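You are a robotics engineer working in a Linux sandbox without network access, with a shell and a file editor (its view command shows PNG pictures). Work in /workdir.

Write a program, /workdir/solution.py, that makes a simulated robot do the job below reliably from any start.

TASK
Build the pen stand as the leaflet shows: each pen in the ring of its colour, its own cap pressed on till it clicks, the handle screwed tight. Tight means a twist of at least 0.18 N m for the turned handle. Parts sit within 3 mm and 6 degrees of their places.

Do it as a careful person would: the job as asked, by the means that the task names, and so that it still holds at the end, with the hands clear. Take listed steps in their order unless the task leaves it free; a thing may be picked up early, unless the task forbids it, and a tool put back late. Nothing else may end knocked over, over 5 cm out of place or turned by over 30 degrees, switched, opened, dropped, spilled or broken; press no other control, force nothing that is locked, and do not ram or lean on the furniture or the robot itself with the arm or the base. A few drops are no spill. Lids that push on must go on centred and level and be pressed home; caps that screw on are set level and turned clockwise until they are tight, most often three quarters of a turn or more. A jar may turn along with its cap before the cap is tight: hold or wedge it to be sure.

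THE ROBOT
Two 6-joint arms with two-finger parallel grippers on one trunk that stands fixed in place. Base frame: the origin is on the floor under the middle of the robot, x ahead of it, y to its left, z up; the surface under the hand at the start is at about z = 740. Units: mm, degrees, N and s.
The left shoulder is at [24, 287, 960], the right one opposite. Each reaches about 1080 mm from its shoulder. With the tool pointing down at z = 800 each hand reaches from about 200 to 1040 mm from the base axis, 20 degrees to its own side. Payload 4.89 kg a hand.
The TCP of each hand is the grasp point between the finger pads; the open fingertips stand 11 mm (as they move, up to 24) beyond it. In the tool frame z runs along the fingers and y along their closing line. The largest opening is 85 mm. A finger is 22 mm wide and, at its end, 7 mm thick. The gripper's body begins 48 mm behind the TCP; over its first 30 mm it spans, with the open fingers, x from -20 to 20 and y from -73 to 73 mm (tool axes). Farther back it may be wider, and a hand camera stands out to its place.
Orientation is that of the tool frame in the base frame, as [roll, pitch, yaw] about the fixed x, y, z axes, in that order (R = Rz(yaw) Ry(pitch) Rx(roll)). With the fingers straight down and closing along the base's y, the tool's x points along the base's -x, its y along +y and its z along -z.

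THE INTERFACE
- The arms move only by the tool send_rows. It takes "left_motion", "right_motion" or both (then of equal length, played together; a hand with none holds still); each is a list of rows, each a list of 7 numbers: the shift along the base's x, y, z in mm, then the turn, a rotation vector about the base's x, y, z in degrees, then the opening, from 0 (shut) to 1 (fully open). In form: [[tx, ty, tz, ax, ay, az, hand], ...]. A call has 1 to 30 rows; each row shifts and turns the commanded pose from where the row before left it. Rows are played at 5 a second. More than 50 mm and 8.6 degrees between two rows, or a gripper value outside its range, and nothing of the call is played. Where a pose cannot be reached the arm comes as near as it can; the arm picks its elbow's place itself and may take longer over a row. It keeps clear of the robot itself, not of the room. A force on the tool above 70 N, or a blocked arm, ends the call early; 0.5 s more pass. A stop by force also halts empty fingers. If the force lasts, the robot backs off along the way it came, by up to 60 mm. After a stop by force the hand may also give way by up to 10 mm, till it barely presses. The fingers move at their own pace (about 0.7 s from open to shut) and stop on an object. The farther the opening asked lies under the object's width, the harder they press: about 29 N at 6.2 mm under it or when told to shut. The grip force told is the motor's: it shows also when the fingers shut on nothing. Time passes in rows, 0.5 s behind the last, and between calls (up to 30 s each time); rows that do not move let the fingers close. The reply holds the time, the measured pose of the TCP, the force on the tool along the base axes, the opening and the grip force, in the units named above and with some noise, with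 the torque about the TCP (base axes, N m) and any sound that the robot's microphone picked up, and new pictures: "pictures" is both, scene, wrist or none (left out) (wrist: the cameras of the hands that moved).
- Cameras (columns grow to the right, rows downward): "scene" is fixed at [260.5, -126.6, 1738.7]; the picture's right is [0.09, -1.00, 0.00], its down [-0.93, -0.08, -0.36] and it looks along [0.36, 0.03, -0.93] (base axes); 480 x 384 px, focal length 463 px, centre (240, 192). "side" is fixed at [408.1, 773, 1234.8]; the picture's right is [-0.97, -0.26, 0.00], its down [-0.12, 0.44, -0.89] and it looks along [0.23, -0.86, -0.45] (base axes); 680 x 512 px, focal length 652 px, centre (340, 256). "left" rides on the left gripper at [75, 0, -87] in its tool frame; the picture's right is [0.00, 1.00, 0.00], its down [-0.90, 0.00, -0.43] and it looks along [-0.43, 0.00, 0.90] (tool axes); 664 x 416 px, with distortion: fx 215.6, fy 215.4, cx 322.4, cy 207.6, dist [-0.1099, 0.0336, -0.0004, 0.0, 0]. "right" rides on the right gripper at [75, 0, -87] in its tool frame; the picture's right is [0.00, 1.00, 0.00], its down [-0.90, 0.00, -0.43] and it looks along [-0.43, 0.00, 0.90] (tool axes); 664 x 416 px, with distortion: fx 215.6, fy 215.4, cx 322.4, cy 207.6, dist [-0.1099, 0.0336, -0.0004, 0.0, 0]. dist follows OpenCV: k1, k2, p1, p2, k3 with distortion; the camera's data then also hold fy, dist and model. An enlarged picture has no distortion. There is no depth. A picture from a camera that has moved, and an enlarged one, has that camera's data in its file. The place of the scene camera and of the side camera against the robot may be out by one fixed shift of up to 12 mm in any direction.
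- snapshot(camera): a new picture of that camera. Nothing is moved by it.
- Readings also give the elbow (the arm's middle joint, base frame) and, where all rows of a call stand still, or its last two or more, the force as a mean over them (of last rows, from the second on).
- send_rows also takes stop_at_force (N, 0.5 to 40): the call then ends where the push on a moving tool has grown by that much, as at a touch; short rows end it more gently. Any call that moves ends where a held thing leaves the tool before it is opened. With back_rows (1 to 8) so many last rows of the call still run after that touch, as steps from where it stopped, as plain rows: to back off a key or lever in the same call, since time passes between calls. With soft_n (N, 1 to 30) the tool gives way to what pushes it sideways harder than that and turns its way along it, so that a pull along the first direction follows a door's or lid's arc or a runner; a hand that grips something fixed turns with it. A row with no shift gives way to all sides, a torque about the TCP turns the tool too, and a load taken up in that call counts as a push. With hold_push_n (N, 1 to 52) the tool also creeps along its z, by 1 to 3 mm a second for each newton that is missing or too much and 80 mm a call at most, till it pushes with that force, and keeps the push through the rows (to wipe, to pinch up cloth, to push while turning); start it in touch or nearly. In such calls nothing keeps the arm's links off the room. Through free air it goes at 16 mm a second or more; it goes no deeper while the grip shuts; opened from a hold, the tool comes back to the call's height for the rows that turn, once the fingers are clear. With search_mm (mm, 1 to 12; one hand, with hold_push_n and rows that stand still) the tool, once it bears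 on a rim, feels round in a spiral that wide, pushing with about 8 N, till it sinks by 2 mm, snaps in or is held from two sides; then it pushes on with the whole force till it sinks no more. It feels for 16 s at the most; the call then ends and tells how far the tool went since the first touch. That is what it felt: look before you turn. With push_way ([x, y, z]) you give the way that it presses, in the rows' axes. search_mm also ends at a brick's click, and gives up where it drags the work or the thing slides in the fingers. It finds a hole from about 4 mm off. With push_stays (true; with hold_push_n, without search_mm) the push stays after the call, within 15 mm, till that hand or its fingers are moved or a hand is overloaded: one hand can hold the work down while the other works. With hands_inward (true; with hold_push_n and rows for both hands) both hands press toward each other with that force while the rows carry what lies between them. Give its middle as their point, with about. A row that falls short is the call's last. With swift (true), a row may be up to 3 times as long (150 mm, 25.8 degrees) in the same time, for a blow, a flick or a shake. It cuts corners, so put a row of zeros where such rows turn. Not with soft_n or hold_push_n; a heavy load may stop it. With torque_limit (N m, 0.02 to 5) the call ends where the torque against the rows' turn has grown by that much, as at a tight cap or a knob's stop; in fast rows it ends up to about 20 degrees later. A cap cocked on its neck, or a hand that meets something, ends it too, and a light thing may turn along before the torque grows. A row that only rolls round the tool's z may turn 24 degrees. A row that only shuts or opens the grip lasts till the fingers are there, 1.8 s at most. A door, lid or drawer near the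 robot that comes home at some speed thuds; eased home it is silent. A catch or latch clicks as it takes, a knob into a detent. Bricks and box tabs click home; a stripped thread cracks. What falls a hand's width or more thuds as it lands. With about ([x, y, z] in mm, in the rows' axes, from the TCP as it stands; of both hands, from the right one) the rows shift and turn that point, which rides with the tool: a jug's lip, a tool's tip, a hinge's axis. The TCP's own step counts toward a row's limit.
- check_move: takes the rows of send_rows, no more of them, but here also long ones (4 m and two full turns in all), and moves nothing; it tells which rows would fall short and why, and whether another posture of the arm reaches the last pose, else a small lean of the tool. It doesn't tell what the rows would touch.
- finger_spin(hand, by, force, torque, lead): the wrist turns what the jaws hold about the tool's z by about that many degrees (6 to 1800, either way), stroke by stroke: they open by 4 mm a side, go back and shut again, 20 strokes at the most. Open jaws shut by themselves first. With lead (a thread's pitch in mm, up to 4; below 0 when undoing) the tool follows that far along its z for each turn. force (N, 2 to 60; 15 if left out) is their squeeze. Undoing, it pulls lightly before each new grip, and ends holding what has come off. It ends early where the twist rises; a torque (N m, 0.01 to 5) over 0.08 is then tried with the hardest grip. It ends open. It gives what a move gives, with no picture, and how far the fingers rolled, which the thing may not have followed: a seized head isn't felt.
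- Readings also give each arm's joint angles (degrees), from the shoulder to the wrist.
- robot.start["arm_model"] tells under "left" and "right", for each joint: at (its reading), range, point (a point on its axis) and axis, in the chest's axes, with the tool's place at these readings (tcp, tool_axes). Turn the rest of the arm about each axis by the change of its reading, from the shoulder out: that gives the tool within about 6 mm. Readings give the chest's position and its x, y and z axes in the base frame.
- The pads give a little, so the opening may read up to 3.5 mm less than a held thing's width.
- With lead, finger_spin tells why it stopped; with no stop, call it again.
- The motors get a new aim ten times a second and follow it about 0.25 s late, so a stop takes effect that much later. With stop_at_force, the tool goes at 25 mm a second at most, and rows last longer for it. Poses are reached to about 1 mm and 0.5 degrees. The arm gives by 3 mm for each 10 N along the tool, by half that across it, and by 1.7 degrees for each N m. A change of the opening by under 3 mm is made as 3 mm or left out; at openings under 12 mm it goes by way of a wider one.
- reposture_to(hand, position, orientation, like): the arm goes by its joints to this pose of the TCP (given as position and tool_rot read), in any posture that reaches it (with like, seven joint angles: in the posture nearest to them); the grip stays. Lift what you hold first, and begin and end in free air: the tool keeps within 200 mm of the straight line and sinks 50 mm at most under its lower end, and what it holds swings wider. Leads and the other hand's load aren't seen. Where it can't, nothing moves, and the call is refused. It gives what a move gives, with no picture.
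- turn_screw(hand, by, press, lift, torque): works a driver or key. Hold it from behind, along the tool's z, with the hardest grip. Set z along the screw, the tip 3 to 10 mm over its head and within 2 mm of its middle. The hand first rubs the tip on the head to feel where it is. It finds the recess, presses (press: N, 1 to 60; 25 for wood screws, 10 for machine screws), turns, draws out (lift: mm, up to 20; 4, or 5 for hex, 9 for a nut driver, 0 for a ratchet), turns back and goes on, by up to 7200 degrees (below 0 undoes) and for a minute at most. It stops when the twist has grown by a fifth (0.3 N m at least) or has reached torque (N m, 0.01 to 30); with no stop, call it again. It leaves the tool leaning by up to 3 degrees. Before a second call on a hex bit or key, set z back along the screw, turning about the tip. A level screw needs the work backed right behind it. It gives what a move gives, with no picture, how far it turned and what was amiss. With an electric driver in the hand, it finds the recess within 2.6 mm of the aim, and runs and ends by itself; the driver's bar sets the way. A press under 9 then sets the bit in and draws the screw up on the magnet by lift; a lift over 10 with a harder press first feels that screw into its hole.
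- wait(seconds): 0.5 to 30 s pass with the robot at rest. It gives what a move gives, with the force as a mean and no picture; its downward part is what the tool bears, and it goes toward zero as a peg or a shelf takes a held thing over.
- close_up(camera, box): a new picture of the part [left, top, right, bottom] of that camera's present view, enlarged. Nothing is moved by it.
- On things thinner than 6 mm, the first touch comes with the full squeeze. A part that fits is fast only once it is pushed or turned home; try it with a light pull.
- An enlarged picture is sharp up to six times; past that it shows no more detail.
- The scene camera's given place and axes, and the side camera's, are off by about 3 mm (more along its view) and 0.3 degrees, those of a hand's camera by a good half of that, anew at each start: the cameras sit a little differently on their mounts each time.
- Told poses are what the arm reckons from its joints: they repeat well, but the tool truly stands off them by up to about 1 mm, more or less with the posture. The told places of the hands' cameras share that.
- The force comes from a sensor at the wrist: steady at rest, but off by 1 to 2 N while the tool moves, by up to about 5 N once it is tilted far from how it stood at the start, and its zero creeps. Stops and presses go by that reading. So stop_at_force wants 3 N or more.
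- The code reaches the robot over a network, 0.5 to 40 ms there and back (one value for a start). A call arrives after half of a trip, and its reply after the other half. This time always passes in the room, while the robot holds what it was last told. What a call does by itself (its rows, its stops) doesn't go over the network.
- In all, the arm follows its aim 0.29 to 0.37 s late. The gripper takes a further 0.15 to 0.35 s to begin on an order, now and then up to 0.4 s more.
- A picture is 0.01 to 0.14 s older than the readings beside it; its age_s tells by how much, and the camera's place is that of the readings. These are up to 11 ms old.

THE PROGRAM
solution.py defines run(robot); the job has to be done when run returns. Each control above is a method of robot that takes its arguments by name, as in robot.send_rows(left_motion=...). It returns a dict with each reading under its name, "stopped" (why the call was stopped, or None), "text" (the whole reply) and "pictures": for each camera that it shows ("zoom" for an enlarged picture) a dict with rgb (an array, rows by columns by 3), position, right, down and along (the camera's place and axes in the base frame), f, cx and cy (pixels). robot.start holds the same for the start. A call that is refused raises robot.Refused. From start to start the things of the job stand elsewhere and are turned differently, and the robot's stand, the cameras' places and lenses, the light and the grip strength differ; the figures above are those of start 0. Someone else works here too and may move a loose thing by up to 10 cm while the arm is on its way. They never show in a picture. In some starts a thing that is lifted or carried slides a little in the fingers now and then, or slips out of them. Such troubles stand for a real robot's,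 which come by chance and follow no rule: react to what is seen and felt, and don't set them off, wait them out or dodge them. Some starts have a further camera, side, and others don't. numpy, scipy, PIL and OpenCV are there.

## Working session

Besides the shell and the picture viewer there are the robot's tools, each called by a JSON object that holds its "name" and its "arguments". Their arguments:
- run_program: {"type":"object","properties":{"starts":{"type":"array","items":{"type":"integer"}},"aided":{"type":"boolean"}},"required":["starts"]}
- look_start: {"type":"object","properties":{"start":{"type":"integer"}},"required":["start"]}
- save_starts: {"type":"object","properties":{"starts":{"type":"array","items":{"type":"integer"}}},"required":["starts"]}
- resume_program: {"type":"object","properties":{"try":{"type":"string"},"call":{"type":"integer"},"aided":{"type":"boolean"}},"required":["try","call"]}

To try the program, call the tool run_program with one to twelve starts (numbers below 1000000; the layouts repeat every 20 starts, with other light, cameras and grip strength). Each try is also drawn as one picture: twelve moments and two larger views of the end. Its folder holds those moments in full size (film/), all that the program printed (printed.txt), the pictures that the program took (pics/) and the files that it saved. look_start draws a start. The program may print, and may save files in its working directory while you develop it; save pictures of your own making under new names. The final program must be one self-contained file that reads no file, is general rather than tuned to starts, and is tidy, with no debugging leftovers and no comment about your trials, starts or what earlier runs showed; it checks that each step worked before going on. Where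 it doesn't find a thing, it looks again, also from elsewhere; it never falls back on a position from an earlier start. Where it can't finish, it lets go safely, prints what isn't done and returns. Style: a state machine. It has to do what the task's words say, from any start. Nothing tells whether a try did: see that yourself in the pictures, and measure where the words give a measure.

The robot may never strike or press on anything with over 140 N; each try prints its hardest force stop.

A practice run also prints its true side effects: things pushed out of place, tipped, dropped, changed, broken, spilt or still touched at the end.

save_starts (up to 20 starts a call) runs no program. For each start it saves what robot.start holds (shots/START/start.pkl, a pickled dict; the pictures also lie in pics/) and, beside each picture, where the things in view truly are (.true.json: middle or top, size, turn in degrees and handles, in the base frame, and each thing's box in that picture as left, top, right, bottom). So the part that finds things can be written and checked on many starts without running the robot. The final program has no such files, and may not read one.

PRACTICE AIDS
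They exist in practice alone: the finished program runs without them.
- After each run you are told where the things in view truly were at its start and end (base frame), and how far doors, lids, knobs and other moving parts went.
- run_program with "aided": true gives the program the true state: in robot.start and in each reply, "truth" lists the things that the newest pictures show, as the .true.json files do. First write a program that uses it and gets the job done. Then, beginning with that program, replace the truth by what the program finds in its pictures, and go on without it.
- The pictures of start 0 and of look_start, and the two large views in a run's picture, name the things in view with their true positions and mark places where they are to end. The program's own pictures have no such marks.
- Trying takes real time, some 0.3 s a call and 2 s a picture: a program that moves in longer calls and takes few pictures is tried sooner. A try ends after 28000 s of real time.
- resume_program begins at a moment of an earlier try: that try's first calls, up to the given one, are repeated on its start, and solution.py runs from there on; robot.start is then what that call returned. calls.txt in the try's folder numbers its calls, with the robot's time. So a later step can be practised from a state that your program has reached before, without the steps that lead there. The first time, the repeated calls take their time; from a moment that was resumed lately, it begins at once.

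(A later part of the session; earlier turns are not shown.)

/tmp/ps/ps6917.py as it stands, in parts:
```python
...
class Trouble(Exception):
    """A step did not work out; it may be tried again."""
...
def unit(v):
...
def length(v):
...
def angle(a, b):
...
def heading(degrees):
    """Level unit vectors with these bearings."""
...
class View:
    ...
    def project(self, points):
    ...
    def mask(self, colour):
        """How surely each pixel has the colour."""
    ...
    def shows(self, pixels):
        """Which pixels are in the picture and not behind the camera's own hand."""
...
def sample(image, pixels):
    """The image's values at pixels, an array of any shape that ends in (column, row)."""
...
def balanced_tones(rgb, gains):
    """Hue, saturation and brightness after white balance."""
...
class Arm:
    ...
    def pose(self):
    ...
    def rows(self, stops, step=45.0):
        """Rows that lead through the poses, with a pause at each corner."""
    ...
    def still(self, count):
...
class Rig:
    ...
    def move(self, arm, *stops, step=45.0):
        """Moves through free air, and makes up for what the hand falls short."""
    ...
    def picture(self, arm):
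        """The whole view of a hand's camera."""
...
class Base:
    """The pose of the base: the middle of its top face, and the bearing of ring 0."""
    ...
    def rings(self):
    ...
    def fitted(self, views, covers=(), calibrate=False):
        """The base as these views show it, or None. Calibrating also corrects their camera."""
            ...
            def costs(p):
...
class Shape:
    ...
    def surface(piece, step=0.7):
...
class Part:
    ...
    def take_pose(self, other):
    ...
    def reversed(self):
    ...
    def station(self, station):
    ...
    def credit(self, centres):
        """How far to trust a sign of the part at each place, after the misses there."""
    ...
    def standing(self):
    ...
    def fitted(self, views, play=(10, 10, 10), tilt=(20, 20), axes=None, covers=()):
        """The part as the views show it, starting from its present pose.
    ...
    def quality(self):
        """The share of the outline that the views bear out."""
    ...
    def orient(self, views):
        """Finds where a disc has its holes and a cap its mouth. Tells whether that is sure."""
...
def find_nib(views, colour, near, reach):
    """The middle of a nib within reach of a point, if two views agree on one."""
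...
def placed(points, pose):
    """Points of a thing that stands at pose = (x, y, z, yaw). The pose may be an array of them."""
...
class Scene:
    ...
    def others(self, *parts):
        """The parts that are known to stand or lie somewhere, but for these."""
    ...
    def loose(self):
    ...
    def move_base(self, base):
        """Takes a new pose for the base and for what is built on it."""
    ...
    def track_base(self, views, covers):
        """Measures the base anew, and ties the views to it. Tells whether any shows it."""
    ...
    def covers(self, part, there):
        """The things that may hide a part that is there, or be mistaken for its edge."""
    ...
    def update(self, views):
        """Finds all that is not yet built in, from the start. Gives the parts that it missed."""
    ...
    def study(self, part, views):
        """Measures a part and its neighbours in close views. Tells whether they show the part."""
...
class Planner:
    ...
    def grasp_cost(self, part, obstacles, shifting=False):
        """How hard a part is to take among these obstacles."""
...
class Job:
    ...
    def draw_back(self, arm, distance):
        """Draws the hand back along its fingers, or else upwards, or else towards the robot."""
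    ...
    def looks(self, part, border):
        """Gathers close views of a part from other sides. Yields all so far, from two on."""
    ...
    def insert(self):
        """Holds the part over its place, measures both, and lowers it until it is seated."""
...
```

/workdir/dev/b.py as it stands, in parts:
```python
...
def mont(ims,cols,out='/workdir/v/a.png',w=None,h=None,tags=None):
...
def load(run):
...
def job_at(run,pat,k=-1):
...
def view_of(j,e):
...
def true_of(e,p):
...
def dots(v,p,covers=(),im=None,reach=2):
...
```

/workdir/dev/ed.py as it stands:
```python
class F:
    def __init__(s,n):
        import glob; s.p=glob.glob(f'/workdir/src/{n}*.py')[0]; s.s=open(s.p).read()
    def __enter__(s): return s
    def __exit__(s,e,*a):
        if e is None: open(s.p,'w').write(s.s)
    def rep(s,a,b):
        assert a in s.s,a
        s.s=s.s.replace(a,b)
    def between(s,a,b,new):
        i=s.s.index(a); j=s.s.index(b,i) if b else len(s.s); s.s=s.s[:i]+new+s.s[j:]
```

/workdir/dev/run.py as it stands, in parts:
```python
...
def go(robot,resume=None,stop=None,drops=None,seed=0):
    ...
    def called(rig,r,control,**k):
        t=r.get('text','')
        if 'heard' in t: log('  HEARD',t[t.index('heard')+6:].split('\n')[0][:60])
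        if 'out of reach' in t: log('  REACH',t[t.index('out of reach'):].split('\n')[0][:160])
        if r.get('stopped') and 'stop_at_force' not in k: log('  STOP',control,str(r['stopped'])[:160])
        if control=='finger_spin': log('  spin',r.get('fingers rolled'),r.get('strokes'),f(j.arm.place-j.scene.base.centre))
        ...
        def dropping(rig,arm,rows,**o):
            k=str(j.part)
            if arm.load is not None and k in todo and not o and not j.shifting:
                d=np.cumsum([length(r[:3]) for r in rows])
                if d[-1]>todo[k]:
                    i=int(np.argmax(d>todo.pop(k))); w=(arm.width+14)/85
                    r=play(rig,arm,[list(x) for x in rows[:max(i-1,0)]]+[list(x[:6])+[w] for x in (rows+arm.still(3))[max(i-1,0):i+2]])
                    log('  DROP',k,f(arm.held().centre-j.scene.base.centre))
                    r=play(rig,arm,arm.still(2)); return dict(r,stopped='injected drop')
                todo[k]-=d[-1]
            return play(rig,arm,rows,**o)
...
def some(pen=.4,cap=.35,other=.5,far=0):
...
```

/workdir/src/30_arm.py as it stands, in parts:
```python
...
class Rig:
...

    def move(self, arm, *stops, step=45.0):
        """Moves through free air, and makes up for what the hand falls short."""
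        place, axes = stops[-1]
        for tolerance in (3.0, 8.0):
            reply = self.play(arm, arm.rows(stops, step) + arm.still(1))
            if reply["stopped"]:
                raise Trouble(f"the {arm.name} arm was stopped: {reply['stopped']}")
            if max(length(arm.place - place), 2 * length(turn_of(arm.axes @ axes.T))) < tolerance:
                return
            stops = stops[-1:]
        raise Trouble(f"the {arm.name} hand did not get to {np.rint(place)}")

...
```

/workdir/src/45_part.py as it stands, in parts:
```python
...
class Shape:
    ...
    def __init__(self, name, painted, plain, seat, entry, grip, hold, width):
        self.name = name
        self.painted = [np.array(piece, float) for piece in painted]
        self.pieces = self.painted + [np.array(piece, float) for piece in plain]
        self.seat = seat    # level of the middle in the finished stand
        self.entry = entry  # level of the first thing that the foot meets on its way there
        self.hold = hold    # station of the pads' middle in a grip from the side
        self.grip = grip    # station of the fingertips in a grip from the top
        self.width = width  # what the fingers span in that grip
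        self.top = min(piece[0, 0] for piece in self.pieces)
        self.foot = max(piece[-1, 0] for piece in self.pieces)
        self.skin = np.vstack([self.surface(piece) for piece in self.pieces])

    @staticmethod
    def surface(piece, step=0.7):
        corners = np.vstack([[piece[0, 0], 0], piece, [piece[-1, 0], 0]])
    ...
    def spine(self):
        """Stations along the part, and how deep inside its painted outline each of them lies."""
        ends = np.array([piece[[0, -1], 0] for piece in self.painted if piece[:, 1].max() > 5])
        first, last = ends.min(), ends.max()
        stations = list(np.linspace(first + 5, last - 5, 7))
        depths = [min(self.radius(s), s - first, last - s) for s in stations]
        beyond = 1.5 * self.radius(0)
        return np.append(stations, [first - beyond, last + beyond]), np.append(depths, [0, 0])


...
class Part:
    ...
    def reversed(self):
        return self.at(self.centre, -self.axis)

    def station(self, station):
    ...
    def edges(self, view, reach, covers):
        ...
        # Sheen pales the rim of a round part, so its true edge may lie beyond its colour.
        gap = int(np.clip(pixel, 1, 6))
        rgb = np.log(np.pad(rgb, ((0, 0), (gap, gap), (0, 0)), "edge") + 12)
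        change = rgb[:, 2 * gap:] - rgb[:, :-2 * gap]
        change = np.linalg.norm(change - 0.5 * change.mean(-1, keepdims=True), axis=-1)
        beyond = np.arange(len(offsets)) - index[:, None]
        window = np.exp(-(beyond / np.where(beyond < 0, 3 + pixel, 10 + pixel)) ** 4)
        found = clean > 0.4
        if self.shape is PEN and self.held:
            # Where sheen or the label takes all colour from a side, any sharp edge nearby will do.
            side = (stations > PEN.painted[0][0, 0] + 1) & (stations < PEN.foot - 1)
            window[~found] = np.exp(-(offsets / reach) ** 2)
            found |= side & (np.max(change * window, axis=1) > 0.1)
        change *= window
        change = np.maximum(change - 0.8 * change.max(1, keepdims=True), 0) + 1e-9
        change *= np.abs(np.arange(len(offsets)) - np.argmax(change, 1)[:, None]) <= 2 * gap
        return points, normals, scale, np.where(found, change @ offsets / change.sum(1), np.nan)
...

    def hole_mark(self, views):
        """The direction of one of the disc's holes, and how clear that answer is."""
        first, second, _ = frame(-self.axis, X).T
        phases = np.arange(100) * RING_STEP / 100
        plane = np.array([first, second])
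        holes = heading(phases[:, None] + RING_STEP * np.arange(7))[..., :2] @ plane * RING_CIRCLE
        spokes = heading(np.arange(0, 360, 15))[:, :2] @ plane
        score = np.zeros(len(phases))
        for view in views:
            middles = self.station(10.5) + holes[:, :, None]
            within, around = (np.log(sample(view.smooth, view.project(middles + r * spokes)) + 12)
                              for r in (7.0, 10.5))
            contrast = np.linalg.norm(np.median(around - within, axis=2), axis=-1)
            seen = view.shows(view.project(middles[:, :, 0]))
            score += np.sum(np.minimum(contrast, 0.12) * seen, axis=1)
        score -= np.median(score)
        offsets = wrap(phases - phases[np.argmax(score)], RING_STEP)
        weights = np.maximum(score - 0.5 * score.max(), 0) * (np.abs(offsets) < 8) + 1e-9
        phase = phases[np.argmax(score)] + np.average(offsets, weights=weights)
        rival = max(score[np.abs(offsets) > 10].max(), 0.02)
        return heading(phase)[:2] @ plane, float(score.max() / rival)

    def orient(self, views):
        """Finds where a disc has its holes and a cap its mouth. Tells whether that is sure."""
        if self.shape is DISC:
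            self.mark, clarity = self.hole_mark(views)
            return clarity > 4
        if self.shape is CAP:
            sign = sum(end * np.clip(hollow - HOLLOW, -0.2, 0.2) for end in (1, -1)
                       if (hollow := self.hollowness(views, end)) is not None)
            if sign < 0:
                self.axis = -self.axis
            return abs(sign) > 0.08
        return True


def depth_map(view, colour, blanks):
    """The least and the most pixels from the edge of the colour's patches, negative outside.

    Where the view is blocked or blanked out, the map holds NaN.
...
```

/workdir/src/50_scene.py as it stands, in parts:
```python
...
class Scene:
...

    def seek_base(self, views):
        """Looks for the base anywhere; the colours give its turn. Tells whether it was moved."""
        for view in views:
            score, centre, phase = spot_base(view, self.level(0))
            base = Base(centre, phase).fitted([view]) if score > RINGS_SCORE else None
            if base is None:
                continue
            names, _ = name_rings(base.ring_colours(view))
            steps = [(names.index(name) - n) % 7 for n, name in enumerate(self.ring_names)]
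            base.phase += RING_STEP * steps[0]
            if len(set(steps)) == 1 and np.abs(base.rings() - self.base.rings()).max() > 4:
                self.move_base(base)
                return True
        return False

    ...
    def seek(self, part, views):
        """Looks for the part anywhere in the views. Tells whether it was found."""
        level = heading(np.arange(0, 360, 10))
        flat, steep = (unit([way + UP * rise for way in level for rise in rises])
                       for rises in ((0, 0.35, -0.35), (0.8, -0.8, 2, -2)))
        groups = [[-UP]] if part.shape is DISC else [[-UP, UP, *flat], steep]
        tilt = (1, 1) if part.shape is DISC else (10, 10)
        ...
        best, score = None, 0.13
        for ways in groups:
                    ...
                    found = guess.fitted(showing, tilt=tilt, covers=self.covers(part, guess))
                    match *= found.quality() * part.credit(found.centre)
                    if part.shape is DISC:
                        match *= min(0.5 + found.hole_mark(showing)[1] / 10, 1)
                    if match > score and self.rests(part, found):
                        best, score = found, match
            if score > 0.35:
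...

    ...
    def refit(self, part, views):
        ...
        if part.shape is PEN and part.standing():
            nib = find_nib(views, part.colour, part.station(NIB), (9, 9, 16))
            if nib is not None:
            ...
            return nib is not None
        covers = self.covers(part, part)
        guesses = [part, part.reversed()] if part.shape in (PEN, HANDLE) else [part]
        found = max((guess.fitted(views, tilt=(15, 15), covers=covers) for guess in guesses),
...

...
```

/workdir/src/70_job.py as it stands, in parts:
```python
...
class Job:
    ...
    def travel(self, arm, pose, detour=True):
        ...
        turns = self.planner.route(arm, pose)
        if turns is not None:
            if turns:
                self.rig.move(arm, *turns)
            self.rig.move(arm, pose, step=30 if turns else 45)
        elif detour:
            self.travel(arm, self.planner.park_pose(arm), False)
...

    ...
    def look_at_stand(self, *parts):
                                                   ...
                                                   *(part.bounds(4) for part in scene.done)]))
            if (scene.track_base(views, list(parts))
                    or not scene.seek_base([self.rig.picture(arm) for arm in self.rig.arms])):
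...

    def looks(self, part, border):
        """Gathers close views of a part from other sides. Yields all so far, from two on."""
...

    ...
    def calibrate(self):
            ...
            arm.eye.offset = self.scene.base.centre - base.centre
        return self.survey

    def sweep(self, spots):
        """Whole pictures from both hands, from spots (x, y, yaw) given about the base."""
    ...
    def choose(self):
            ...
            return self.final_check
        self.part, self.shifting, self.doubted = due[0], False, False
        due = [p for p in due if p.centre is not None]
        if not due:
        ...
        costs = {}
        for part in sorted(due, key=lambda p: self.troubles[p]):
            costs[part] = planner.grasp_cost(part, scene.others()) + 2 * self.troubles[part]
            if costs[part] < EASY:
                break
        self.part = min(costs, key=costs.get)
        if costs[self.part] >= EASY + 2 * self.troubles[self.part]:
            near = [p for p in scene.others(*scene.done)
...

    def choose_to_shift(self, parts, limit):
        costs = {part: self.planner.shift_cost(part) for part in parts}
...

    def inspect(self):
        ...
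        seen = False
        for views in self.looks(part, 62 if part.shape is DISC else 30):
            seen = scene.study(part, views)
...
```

View /workdir/v/a.png

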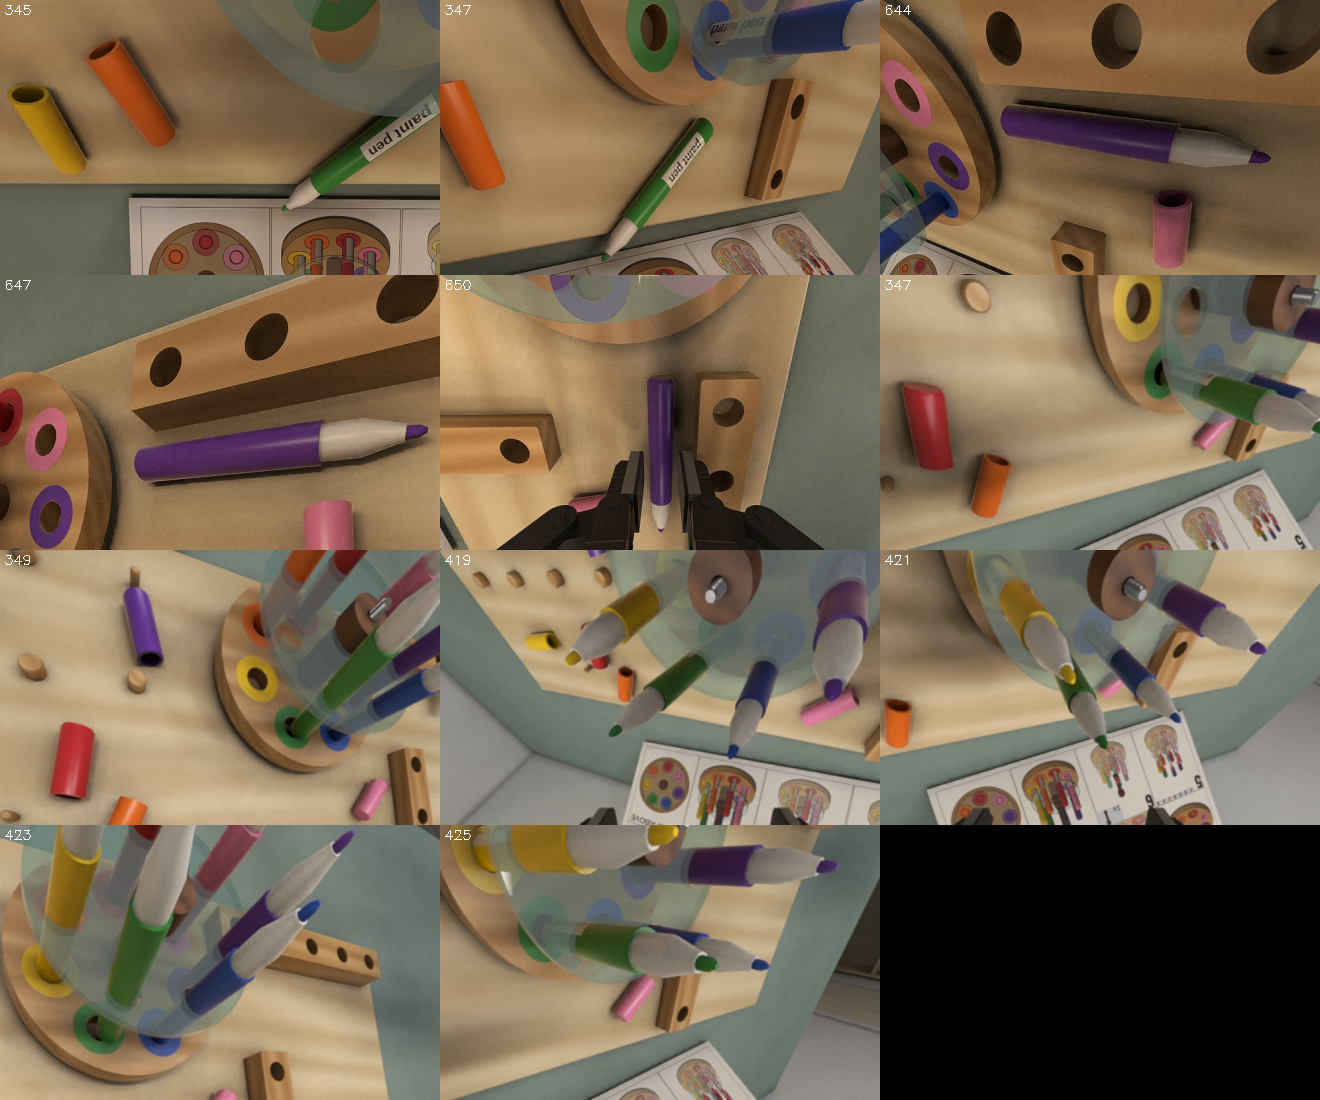

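```bash
cd /workdir/dev; cat > t26.py <<'E'
# offline: surveys and inspections of pens that are out of their racks
from b import *
import time
def err(p,q):
    if p.centre is None: return 'MISSING'
    d,a=length(p.centre-q.centre),angle(p.axis,q.axis)
    return '%.1f/%.0f'%(d,a)+('!!' if d>8 or a>10 else '')
num=lambda p:int(os.path.basename(p).split('_')[0])
for d in sorted(sum((glob.glob('/workdir/runs/'+g) for g in sys.argv[2:]),[])):
    L=load(d); seen=set(); out=[]
    for f in sorted(glob.glob(d+'/states/*_survey.pkl'),key=num)[1:] if 's' in sys.argv[1] else []:
        j=pickle.load(open(f,'rb'))[0]; n=num(f); sc=j.scene
        E=[e for e in L if e['n']>n]; E=list(itertools.takewhile(lambda e:e['tag'].startswith('survey'),E)); E=[e for e in E if e['pic']['rgb'].shape[1]==664 and e['pic']['f']<230][-10 if len(E)<16 else -20:][:10]
        socks=placed([(x,y,PEN.foot) for x,y in TRAY_SOCKETS],sc.tray)
        odd=[(p,true_of(E[-1],p)) for p in sc.loose() if p.shape is PEN]
        odd=[(p,q) for p,q in odd if np.linalg.norm(socks-q.centre,axis=1).min()>5 and q.centre[2]>700]
        key=tuple((str(p),*np.round(q.centre/5)) for p,q in odd)
        if not odd or key in seen: continue
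        seen.add(key)
        for p in sc.parts: p.misses=[]
        t=time.time(); sc.update([view_of(j,e) for e in E])
        bad=[f'{p}:{err(p,true_of(E[-1],p))}' for p in sc.loose() if p.shape is not HANDLE and p not in dict(odd) and true_of(E[-1],p).centre[2]>700 and (p.centre is None or length(p.centre-true_of(E[-1],p).centre)>8)]
        print(d[-11:],'survey',n,*[f'{p.colour}(z{q.centre[2]-775:.0f},a{angle(q.axis,-UP):.0f}) {err(p,q)}' for p,q in odd],'|',*bad,'%.0fs'%(time.time()-t),flush=True)
    rng=np.random.default_rng(0)
    for f in sorted(glob.glob(d+'/states/*_choose.pkl'),key=num) if 'i' in sys.argv[1] else []:
        j=pickle.load(open(f,'rb'))[0]; n=num(f); sc=j.scene
        E=list(itertools.takewhile(lambda e:e['tag'].startswith('inspect') and e['tag'].endswith('pen'),[e for e in L if e['n']>n]))
        if not E: continue
        p=[p for p in sc.parts if E[0]['tag']=='inspect '+str(p)][0]; q=true_of(E[-1],p)
        socks=placed([(x,y,PEN.foot) for x,y in TRAY_SOCKETS],sc.tray)
        if q.centre[2]<700: continue
        inrack=np.linalg.norm(socks-q.centre,axis=1).min()<5
        if inrack and 'r' not in sys.argv[1]: continue
        e0=err(p,q); V=[view_of(j,e) for e in E]; o=[]
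        for k in range(2,len(V)+1):
            r=sc.study(p,V[:k]); s=r and p.orient(V[:k]); o.append(f'{k}:{r},{s} {err(p,q)}')
            if s: break
        print(d[-11:],'inspect',n,p.colour,f'(z{q.centre[2]-775:.0f},a{angle(q.axis,-UP):.0f})',e0,'->',*o,flush=True)
E
(python t26.py si '027_start2[156]' > /tmp/a.txt & python t26.py si '027_start2[789]' > /tmp/b.txt; wait); cat /tmp/a.txt /tmp/b.txt
```

```text
027_start25 survey 321 pink(z57,a0) 1.1/0 | 8s
027_start25 inspect 343 pink (z57,a0) 1.1/0 -> 2:True,True 0.7/0
027_start26 survey 200 red(z-27,a90) 2.5/1 | 7s
027_start26 survey 299 red(z-27,a90) 35.0/179!! green(z-16,a90) 1.0/1 | 8s
027_start26 inspect 391 red (z-27,a90) 35.0/179!! -> 2:True,True 27.5/180!!
027_start27 survey 200 green(z-16,a90) 1.7/179!! | 10s
027_start27 survey 262 green(z-16,a90) 1.4/180!! purple(z-16,a90) 33.3/180!! | 11s
027_start27 survey 600 purple(z-16,a90) 1.1/0 | 8s
027_start27 inspect 343 green (z-16,a90) 52.0/84!! -> 2:True,True 4.4/157!!
027_start27 inspect 474 green (z-16,a90) 53.1/84!! -> 2:True,True 15.4/162!!
027_start27 inspect 524 green (z-16,a90) 1.4/180!! -> 2:True,True 1.2/180!!
027_start27 inspect 642 purple (z-16,a90) 32.9/179!! -> 2:True,True 29.0/180!!
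027_start27 inspect 696 purple (z-16,a90) 1.3/1 -> 2:True,True 0.7/0
027_start27 inspect 799 purple (z-16,a90) 1.4/1 -> 2:True,True 0.6/0
027_start27 inspect 815 purple (z-27,a90) 1.2/0 -> 2:True,True 0.7/0
027_start28 survey 168 yellow(z4,a90) 35.1/179!! | pink pen:MISSING 7s
027_start28 survey 233 yellow(z4,a90) 35.1/179!! green(z59,a16) 56.4/91!! | 10s
027_start28 survey 356 yellow(z4,a90) 1.0/1 green(z60,a9) 11.6/9!! | 10s
027_start28 survey 428 green(z60,a9) 9.7/147!! | 8s
027_start28 inspect 344 green (z60,a9) 57.8/91!! -> 2:False,False 57.8/91!! 3:False,False 57.8/91!! 4:False,False 57.8/91!!
027_start28 inspect 378 yellow (z4,a90) 1.0/1 -> 2:True,True 5.3/0
027_start28 inspect 416 green (z60,a9) 11.7/9!! -> 2:False,False 11.7/9!! 3:False,False 11.7/9!! 4:False,False 11.7/9!!
027_start28 inspect 450 green (z60,a9) 11.6/9!! -> 2:False,False 11.6/9!! 3:False,False 11.6/9!! 4:False,False 11.6/9!!
027_start28 inspect 504 green (z60,a9) 36.9/9!! -> 2:False,False 36.9/9!! 3:False,False 36.9/9!! 4:False,False 36.9/9!!
027_start28 inspect 557 green (z60,a9) 11.7/9!! -> 2:False,False 11.7/9!! 3:False,False 11.7/9!! 4:False,False 11.7/9!!
027_start29 survey 257 yellow(z-16,a90) 1.9/180!! | 8s
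027_start29 inspect 383 yellow (z-16,a90) 1.9/180!! -> 2:True,True 0.9/180!!
```

```bash
cd /workdir/dev; sed -i "s/    d,a=length(p.centre-q.centre),angle(p.axis,q.axis)/    d,a=length(p.centre-q.centre),angle(p.axis,q.axis); a=min(a,180-a) if abs(q.axis[2])<.3 else a/" t26.py
cat > e1.py <<'E'
from ed import F
with F(45) as f:
    f.rep('''        self.skin = np.vstack([self.surface(piece) for piece in self.pieces])
''','''        self.skin = np.vstack([self.surface(piece) for piece in self.pieces])
        ends = np.array([piece[[0, -1], 0] for piece in self.painted if piece[:, 1].max() > 5])
        self.body = ends.min(), ends.max()
''')
    f.between('''        ends = np.array([piece[[0, -1], 0] for piece in self.painted if piece[:, 1].max() > 5])
        first, last''','''        stations = list''','''        if self is PEN:  # a white label may cover the middle of its body
            return np.array([(NIB, 2.5), (NIB + 1, 2.5), (-40, 0), (-21, 6), (-12, 8), (-3, 7),
                             (56, 5), (73, 0)]).T
        first, last = self.body
''')
    f.rep('''        return self.at(self.centre, -self.axis)
''','''        """The part with its painted body in the same place, but the other way round."""
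        return self.at(self.station(sum(self.shape.body)), -self.axis)
''')
    f.rep('''if self.shape is PEN and self.held:''','''if self.shape is PEN:''')
    f.rep('''    def hole_mark(self, views):
''','''    def tip_sign(self, views):
        """How plainly the views show a pen's white cone and its nib: from -1 for no to 1."""
        signs = []
        for view in views:
            aside = unit(np.cross(self.axis, view.place - self.centre)) * [[0], [11], [-11]]
            pixels = view.project(self.station(np.arange(-42, -31, 2)[:, None, None]) + aside)
            nib = view.project(self.station(NIB + np.arange(-3, 4)[:, None]))
            if view.shows(pixels).all() and view.shows(nib).all():
                cone, *beside = np.median(sample(view.smooth, pixels), axis=0) + 8
                white = balanced_tones(cone, view.eye.gains)[1] < 0.09
                contrast = np.linalg.norm(np.log(cone / beside), axis=1).min()
                signs.append(white * min(contrast / 0.3, 1)
                             + sample(view.mask(self.colour), nib).max() - 1)
        return float(np.mean(signs)) if signs else -0.2

    def hole_mark(self, views):
''')
    f.rep('''"""Finds where a disc has its holes and a cap its mouth. Tells whether that is sure."""''','''"""Finds a disc's holes, a cap's mouth or a pen's tip. Tells whether that is sure."""''')
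    f.rep('''            return abs(sign) > 0.08
''','''            return abs(sign) > 0.08
        if self.shape is PEN and not self.standing():
            sign = self.tip_sign(views) - self.reversed().tip_sign(views)
            if sign < 0:
                self.take_pose(self.reversed())
            return abs(sign) > 0.5
''')
with F(50) as f:
    f.rep('''(0.8, -0.8, 2, -2)))''','''(0.8, -0.8, 2, -2, -5)))''')
    f.rep('''                    match *= found.quality() * part.credit(found.centre)
''','''                    match *= found.quality() * part.credit(found.centre)
                    if part.shape is PEN:
                        found.orient(showing)
                        match *= 0.75 + found.tip_sign(showing) / 4
''')
    f.between('''            nib = find_nib(views, part.colour, part.station(NIB), (9, 9, 16))''','''        covers = self.covers(part, part)
''','''            nib = find_nib(views, part.colour, part.station(NIB), (16, 16, 16))
            if nib is not None:
                # In the stand it may lean, but it passes through a hole of the disc.
                ways = unit(self.base.rings() + UP * DISC_TOP - nib)
                part.axis = ways[np.argmin(ways[:, 2])] if ways[:, 2].min() < -0.94 else -UP
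                part.centre = nib - part.axis * NIB
            return nib is not None
''')
    f.rep('''if part.shape in (PEN, HANDLE) else [part]''','''if part.shape is HANDLE else [part]''')
with F(70) as f:
    f.rep('''self.looks(part, 62 if part.shape is DISC else 30)''','''self.looks(part, {DISC: 62, PEN: 40}.get(part.shape, 30))''')
E
python e1.py; (python t26.py si '027_start2[156]' '027_start29' > /tmp/a.txt & python t26.py si '027_start2[78]' > /tmp/b.txt; wait); cat /tmp/a.txt /tmp/b.txt
```

```text
027_start25 survey 321 pink(z57,a0) 1.1/0 | 8s
027_start25 inspect 343 pink (z57,a0) 1.1/0 -> 2:True,True 0.7/0
027_start26 survey 200 red(z-27,a90) 5.1/4 | 11s
027_start26 survey 299 red(z-27,a90) 5.1/5 green(z-16,a90) 3.0/3 | 14s
027_start26 inspect 391 red (z-27,a90) 35.0/1!! -> 2:True,True 5.0/0
027_start29 survey 257 yellow(z-16,a90) 0.9/1 | 11s
027_start29 inspect 383 yellow (z-16,a90) 1.9/0 -> 2:True,True 0.9/0
027_start27 survey 200 green(z-16,a90) 2.1/1 | 12s
027_start27 survey 262 green(z-16,a90) 1.7/1 purple(z-16,a90) 1.3/0 | 10s
027_start27 survey 600 purple(z-16,a90) 1.0/0 | 10s
027_start27 inspect 343 green (z-16,a90) 52.0/84!! -> 2:True,True 0.9/0
027_start27 inspect 474 green (z-16,a90) 53.1/84!! -> 2:True,True 1.4/0
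027_start27 inspect 524 green (z-16,a90) 1.4/0 -> 2:True,True 1.2/0
027_start27 inspect 642 purple (z-16,a90) 32.9/1!! -> 2:True,True 4.6/0
027_start27 inspect 696 purple (z-16,a90) 1.3/1 -> 2:True,True 0.6/0
027_start27 inspect 799 purple (z-16,a90) 1.4/1 -> 2:True,True 0.6/0
027_start27 inspect 815 purple (z-27,a90) 1.2/0 -> 2:True,True 0.7/0
027_start28 survey 168 yellow(z4,a90) 1.7/1 | 15s
027_start28 survey 233 yellow(z4,a90) 1.7/0 green(z59,a16) 3.3/4 | 15s
027_start28 survey 356 yellow(z4,a90) 1.0/1 green(z60,a9) 1.4/5 | 12s
027_start28 survey 428 green(z60,a9) 0.7/6 | 11s
027_start28 inspect 344 green (z60,a9) 57.8/91!! -> 2:False,False 1.4/6 3:True,True 2.0/7
027_start28 inspect 378 yellow (z4,a90) 1.0/1 -> 2:True,True 5.3/0
027_start28 inspect 416 green (z60,a9) 11.7/9!! -> 2:True,True 2.5/7
027_start28 inspect 450 green (z60,a9) 11.6/9!! -> 2:True,True 2.0/6
027_start28 inspect 504 green (z60,a9) 36.9/9!! -> 2:False,False 36.9/9!! 3:False,False 36.9/9!! 4:False,False 36.9/9!!
027_start28 inspect 557 green (z60,a9) 11.7/9!! -> 2:True,True 2.2/6
```

```bash
cd /workdir/dev; cat > t27.py <<'E'
from b import *
ims=[]
for run,n in (('027_start28',378),('027_start27',642),('027_start26',391)):
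    L=load(run); j,_=job_at(run,f'{n}_choose'); sc=j.scene
    E=list(itertools.takewhile(lambda e:e['tag'].startswith('inspect'),[e for e in L if e['n']>n]))[:2]
    p=[p for p in sc.parts if E[0]['tag']=='inspect '+str(p)][0]; q=true_of(E[-1],p); V=[view_of(j,e) for e in E]
    sc.study(p,V); p.orient(V); print((p.centre-q.centre)@p.axis,p.tip_sign(V),p.reversed().tip_sign(V))
    f=p.fitted(V); print('  refit',(f.centre-q.centre)@p.axis,f.quality())
    q.axis=q.axis*np.sign(q.axis@p.axis)
    for v in V: ims.append(dots(v,q,reach=5))
mont(ims,2,w=664)
E
python t27.py
```

```text
-4.093949043842226 -0.2 -1.0
  refit -1.747443534545268 0.9785714285714285
-4.614724378813927 1.0 -1.0
  refit -0.686923373523378 0.9595375722543352
-4.989198761944052 -0.2 -1.0
  refit -1.4370861705223055 0.9910714285714286
```

View /workdir/v/a.png

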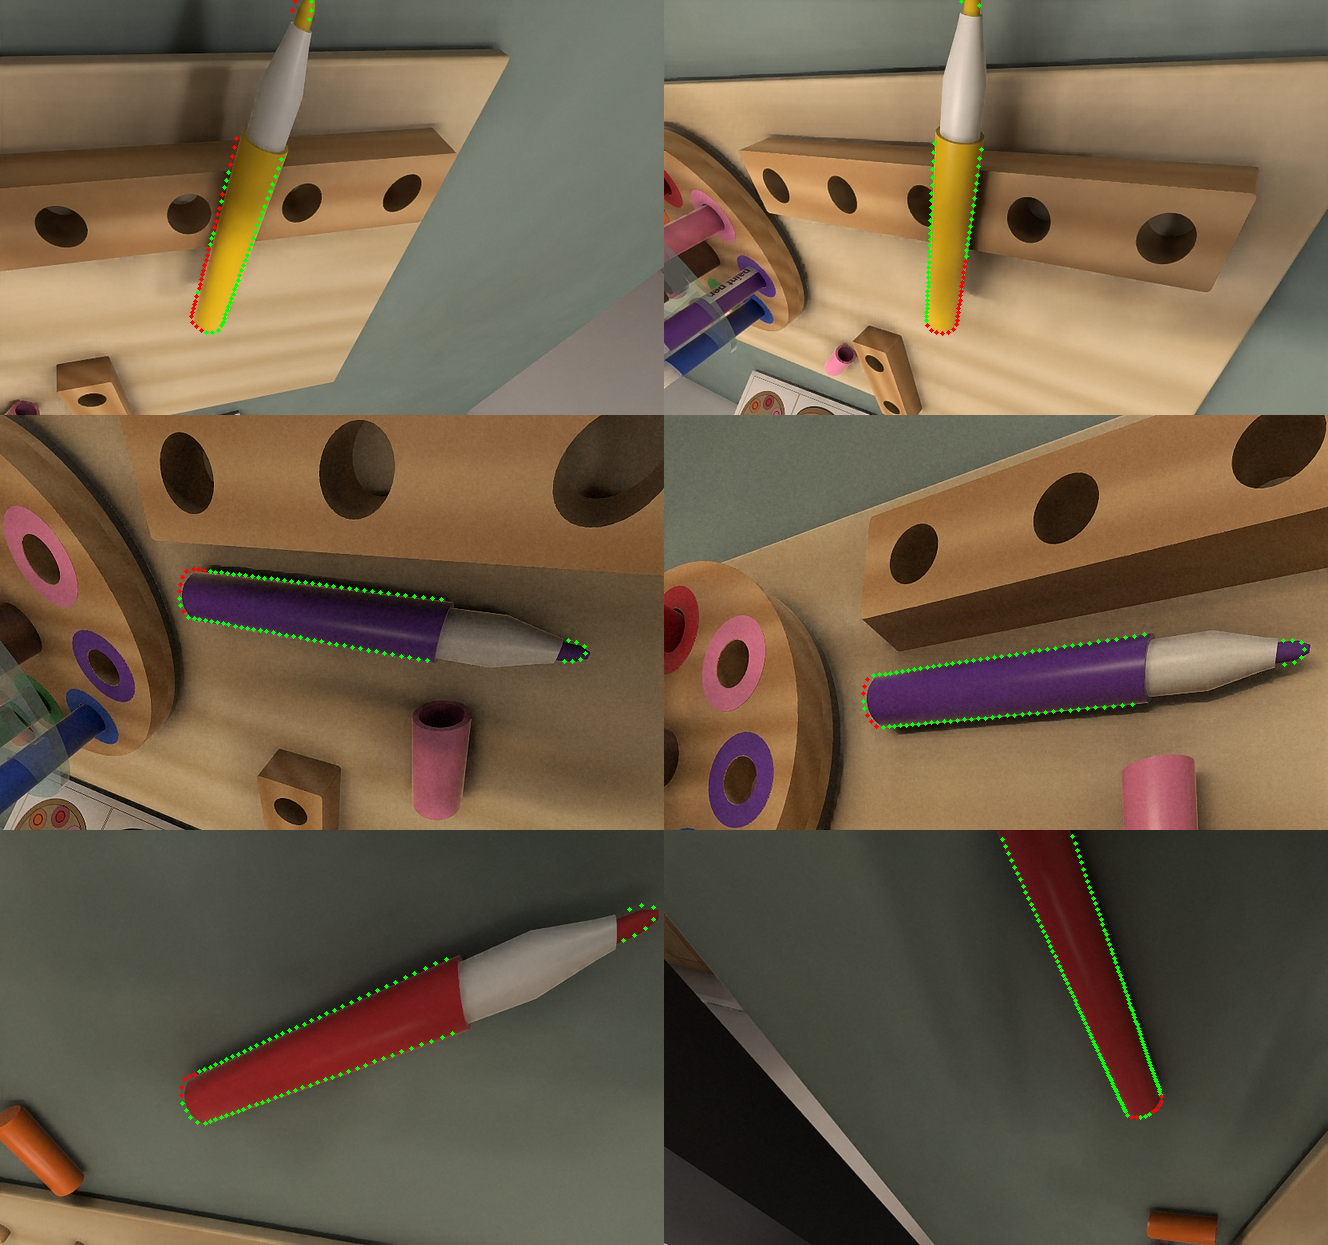

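```bash
cd /workdir/dev; cat > e1.py <<'E'
from ed import F
with F(45) as f:
    f.between('''            if view.shows(pixels).all() and view.shows(nib).all():''','''        return float(np.mean(signs))''','''            if view.shows(pixels).all():
                cone, *beside = np.median(sample(view.smooth, pixels), axis=0) + 8
                white = balanced_tones(cone, view.eye.gains)[1] < 0.09
                contrast = np.linalg.norm(np.log(cone / beside), axis=1).min()
                signs.append(2 * white * min(contrast / 0.3, 1) - 1)
            if view.shows(nib).all():
                signs.append(2 * sample(view.mask(self.colour), nib).max() - 1)
''')
with F(50) as f:
    f.rep('''        covers = self.covers(part, part)
        guesses''','''        if part.shape is PEN:
            part.orient(views)
        covers = self.covers(part, part)
        guesses''')
    f.rep('''    def seek_base(self, views):
''','''    def stand_shows(self, views):
        """Whether most colours show where the stand has them: on a cap, a pen or a ring."""
        count = 0
        for colour, ring in zip(self.ring_names, self.base.rings()):
            tops = [p for p in self.done if p.colour == colour]
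            points = ring + 12.7 * heading(np.arange(0, 360, 45))
            if tops:
                points = tops[-1].station(np.arange(-15, 0, 3)[:, None])
            count += any(np.mean(sample(view.mask(colour), view.project(points))) > 0.4
                         for view in views)
        return count >= 3

    def seek_base(self, views):
''')
with F(70) as f:
    f.between('''            if (scene.track_base(views, list(parts))''','''    def looks(''','''            if scene.track_base(views, list(parts)) or scene.stand_shows(views):
                return views
            scene.seek_base([self.rig.picture(arm) for arm in self.rig.arms])
        raise Trouble("the stand is not seen in its place")

''')
E
python e1.py; cat > t28.py <<'E'
# stand_shows on all stand views
from b import *
num=lambda p:int(os.path.basename(p).split('_')[0])
def counts(self,views):
    o=[]
    for colour, ring in zip(self.ring_names, self.base.rings()):
        tops = [p for p in self.done if p.colour == colour]
        points = ring + 12.7 * heading(np.arange(0, 360, 45))
        if tops: points = tops[-1].station(np.arange(-15, 0, 3)[:, None])
        o.append(max(np.mean(sample(view.mask(colour), view.project(points))) for view in views))
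    return int(np.sum(np.array(o)>.4))
for d in sorted(sum((glob.glob('/workdir/runs/'+g) for g in sys.argv[1:]),[])):
    L=load(d); o=[]; off=[]
    for f in sorted(glob.glob(d+'/states/*.pkl'),key=num):
        k=f.split('_')[-1][:-4]
        if k not in('insert','verify','survey'): continue
        j=pickle.load(open(f,'rb'))[0]; E=[e for e in L if e['n']>num(f)][:2]
        if len(E)<2 or not E[0]['tag'].startswith(k): continue
        V=[view_of(j,e) for e in E]; o.append(k[0]+str(counts(j.scene,V)))
        b=j.scene.base; j.scene.move_base(Base(b.centre+14*heading(np.random.rand()*360),b.phase)); off.append(counts(j.scene,V))
    print(d[-11:],''.join(o),'| off',''.join(map(str,off)),flush=True)
E
(python t28.py '027*' > /tmp/a.txt & python t28.py '023*' '025*' > /tmp/b.txt; wait); cat /tmp/a.txt /tmp/b.txt
```

```text
027_start21 s7i7v7i6v4i4v4s7i4v4i4v4i4v6i5v7i7v7i7v7s7i7v7s7i7v7s7s7i7v7i7v7i7v7i7v7i7v7i7i7v7 | off 00000001122310100062700747475747246742662
027_start25 s7i7v7s6i6v4i5v5i4v4i4v4i4v4i4v6i5v7s7i7v7i7v7i7v7i7v7i7v7i7v7s7i7v7i7v7s7i7v7 | off 001000001220000016016701525661177600460
027_start26 s7i7v7s5i6v4s7i4v4s7s7i4v5i5v7i7v7i5i5i0i0i0 | off 0000000011012033402000
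027_start27 s7i7v7i6v4i5v4i4v4i4v4s7i4v5s7s7s7s7s7i5v5s7s7s7s7i7v7s7 | off 1110001002300044020010050303
027_start28 s7i7v7i6v4i5v4i4v4s7i4s7i4v5i5v7i7v7s7i5v6s7s7s7 | off 001100100210230020505600
027_start29 s7s7i7v7s7i6v4i5v5i4v4s7i4v4i4v6i5v7i7v7i6v7s7s7i7v7s7i7v7i7v7i7v7i7v7i6v6i6v7s7i7v7 | off 000000000021020020000170017510713374442731
023_start11 s7i7v7s7i6v4i5v5i4v4i4v4i4v4i4v6i5v7i7v7i7v7i7v7i7v7i6v6i6v7i7v7i7v7i7v7 | off 000100001202010000021001451641771320
023_start13 s7i7v7i6v4i4v4i4v4i4v4i4v4i4v5i6v7i7v7i7v7i7v7i7v7i7v6i6v7i7v7i7v7i7v7 | off 00001000000000054517165541051315676
023_start14 s7i7v7i6v4i5v4i4v4i4v4i4v4i4v6i5v7i7v7i7v7i7v7i7v7i7v7i7v7i7v7s7i7v7s7i7v7 | off 1000001002020235461054703011137074733
023_start15 s7i7v7i6v4i5v4i4v4i4v4i4v4i4v5i6v7i7v7i7v7i7v7i6v7i6v6i6v7i7v7i7v7i7v7 | off 00001001223000500076110335020317362
023_start17 s7i7v7i6v4i5v4i4v4i4v4i5v4i4v7i6v7i7v7i7v7i7v7i7v6i6v6i6v7i7v7i7v7i7v7 | off 10000100201030501012272025102441773
023_start18 s7i7v7i6v4i5v5i4v4i4v4i4v4i4v5i5v7i7v7i7v7i7v7i6v6i6v7i7v7i7v7s7s7s7s7i7v7i7v7 | off 000000000030000530106050200471470074633
023_start19 s7i7v7i6v4i5v4i4v4i4v4i4v4i4v6i6v7i7v7i7v7i7v7i7v7i6v6i6v7i7v7i7v7i7v7 | off 00000100003004004172372022536363366
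/023_start4 s7i7v7s7i6v4i5v5i4v4i4v4i4v4i4v5i6v7i7v7i7v7i6v7i5v5i6v6i6v7i7v7i7v7i7v7 | off 000000001010340000041705105022356423
25_start110 s7i7v7i6v4i5v4i4v4i4v4i4v4i4v5i5v7i7v7i7v7i7v7i7v6i6v6i6v7i7v7i7v7i7v7 | off 00000000003004450027200566001537323
25_start118 s7i7v7i6v4i5v5i4v4i4v4i4v4i4v5i5v7i7v7i7v7i7v7i7v6i6v6i6v7i7v7i7v7i7v7 | off 10001021200302306630010166004367102
```

```bash
cd /workdir/dev; cat > e1.py <<'E'
from ed import F
with F(50) as f:
    f.rep('return count >= 3','return count >= 2')
    f.rep('Whether most colours show','Whether colours show')
with F(30) as f:
    f.rep('''    def move(self, arm, *stops, step=45.0):''','''    def move(self, arm, *stops, step=45.0, **options):''')
    f.rep('''arm.rows(stops, step) + arm.still(1))''','''arm.rows(stops, step) + arm.still(1), **options)''')
with F(70) as f:
    f.between('''        if turns is not None:
            if turns:''','''        elif detour:''','''        if turns and length((turns[-1][0] - pose[0])[:2]) < 1:
            self.rig.move(arm, *turns)
            self.rig.move(arm, pose, step=5, stop_at_force=10)
        elif turns is not None:
            self.rig.move(arm, *turns, pose)
''')
    f.rep('''            return self.survey
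        if self.shifting or''','''            return self.survey
        self.draw_back(self.arm, 110)
        if self.shifting or''')
    f.between('''        self.part, self.shifting, self.doubted = due[0]''','''        due = [p for p in due''','''        due.sort(key=lambda p: (self.worry(p), p is not self.part))
        self.part, self.shifting, self.doubted = due[0], False, False
''')
    f.rep('''        for part in sorted(due, key=lambda p: self.troubles[p]):
            costs[part] = planner.grasp_cost(part, scene.others()) + 2 * self.troubles[part]
''','''        for part in due:
            costs[part] = planner.grasp_cost(part, scene.others()) + self.worry(part)
''')
    f.rep('''EASY + 2 * self.troubles[self.part]:''','''EASY + self.worry(self.part):''')
    f.rep('''    def choose_to_shift(''','''    def worry(self, part):
        """What counts against a part that has given trouble more than once."""
        return 2 * max(self.troubles[part] - 1, 0)

    def choose_to_shift(''')
E
python e1.py; python chk.py; sed -i "s/if arm.load is not None and k in todo and not o and not j.shifting:/if arm.load is not None and k in todo and o.get('stop_at_force',10)==10 and 'hold_push_n' not in o and not j.shifting:/; s/if r.get('stopped') and 'stop_at_force' not in k/if r.get('stopped') and k.get('stop_at_force',10)==10/" run.py; cat > ../solution.py <<'E'
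import sys; sys.path.insert(0,'/workdir/dev')
from run import go,some
def run(robot): go(robot,drops=some(pen=.45,cap=.15,other=.3),seed=1)
E
```

```text
undefined set()
unused set()
unknown attrs set()
long [] lines 2439
```

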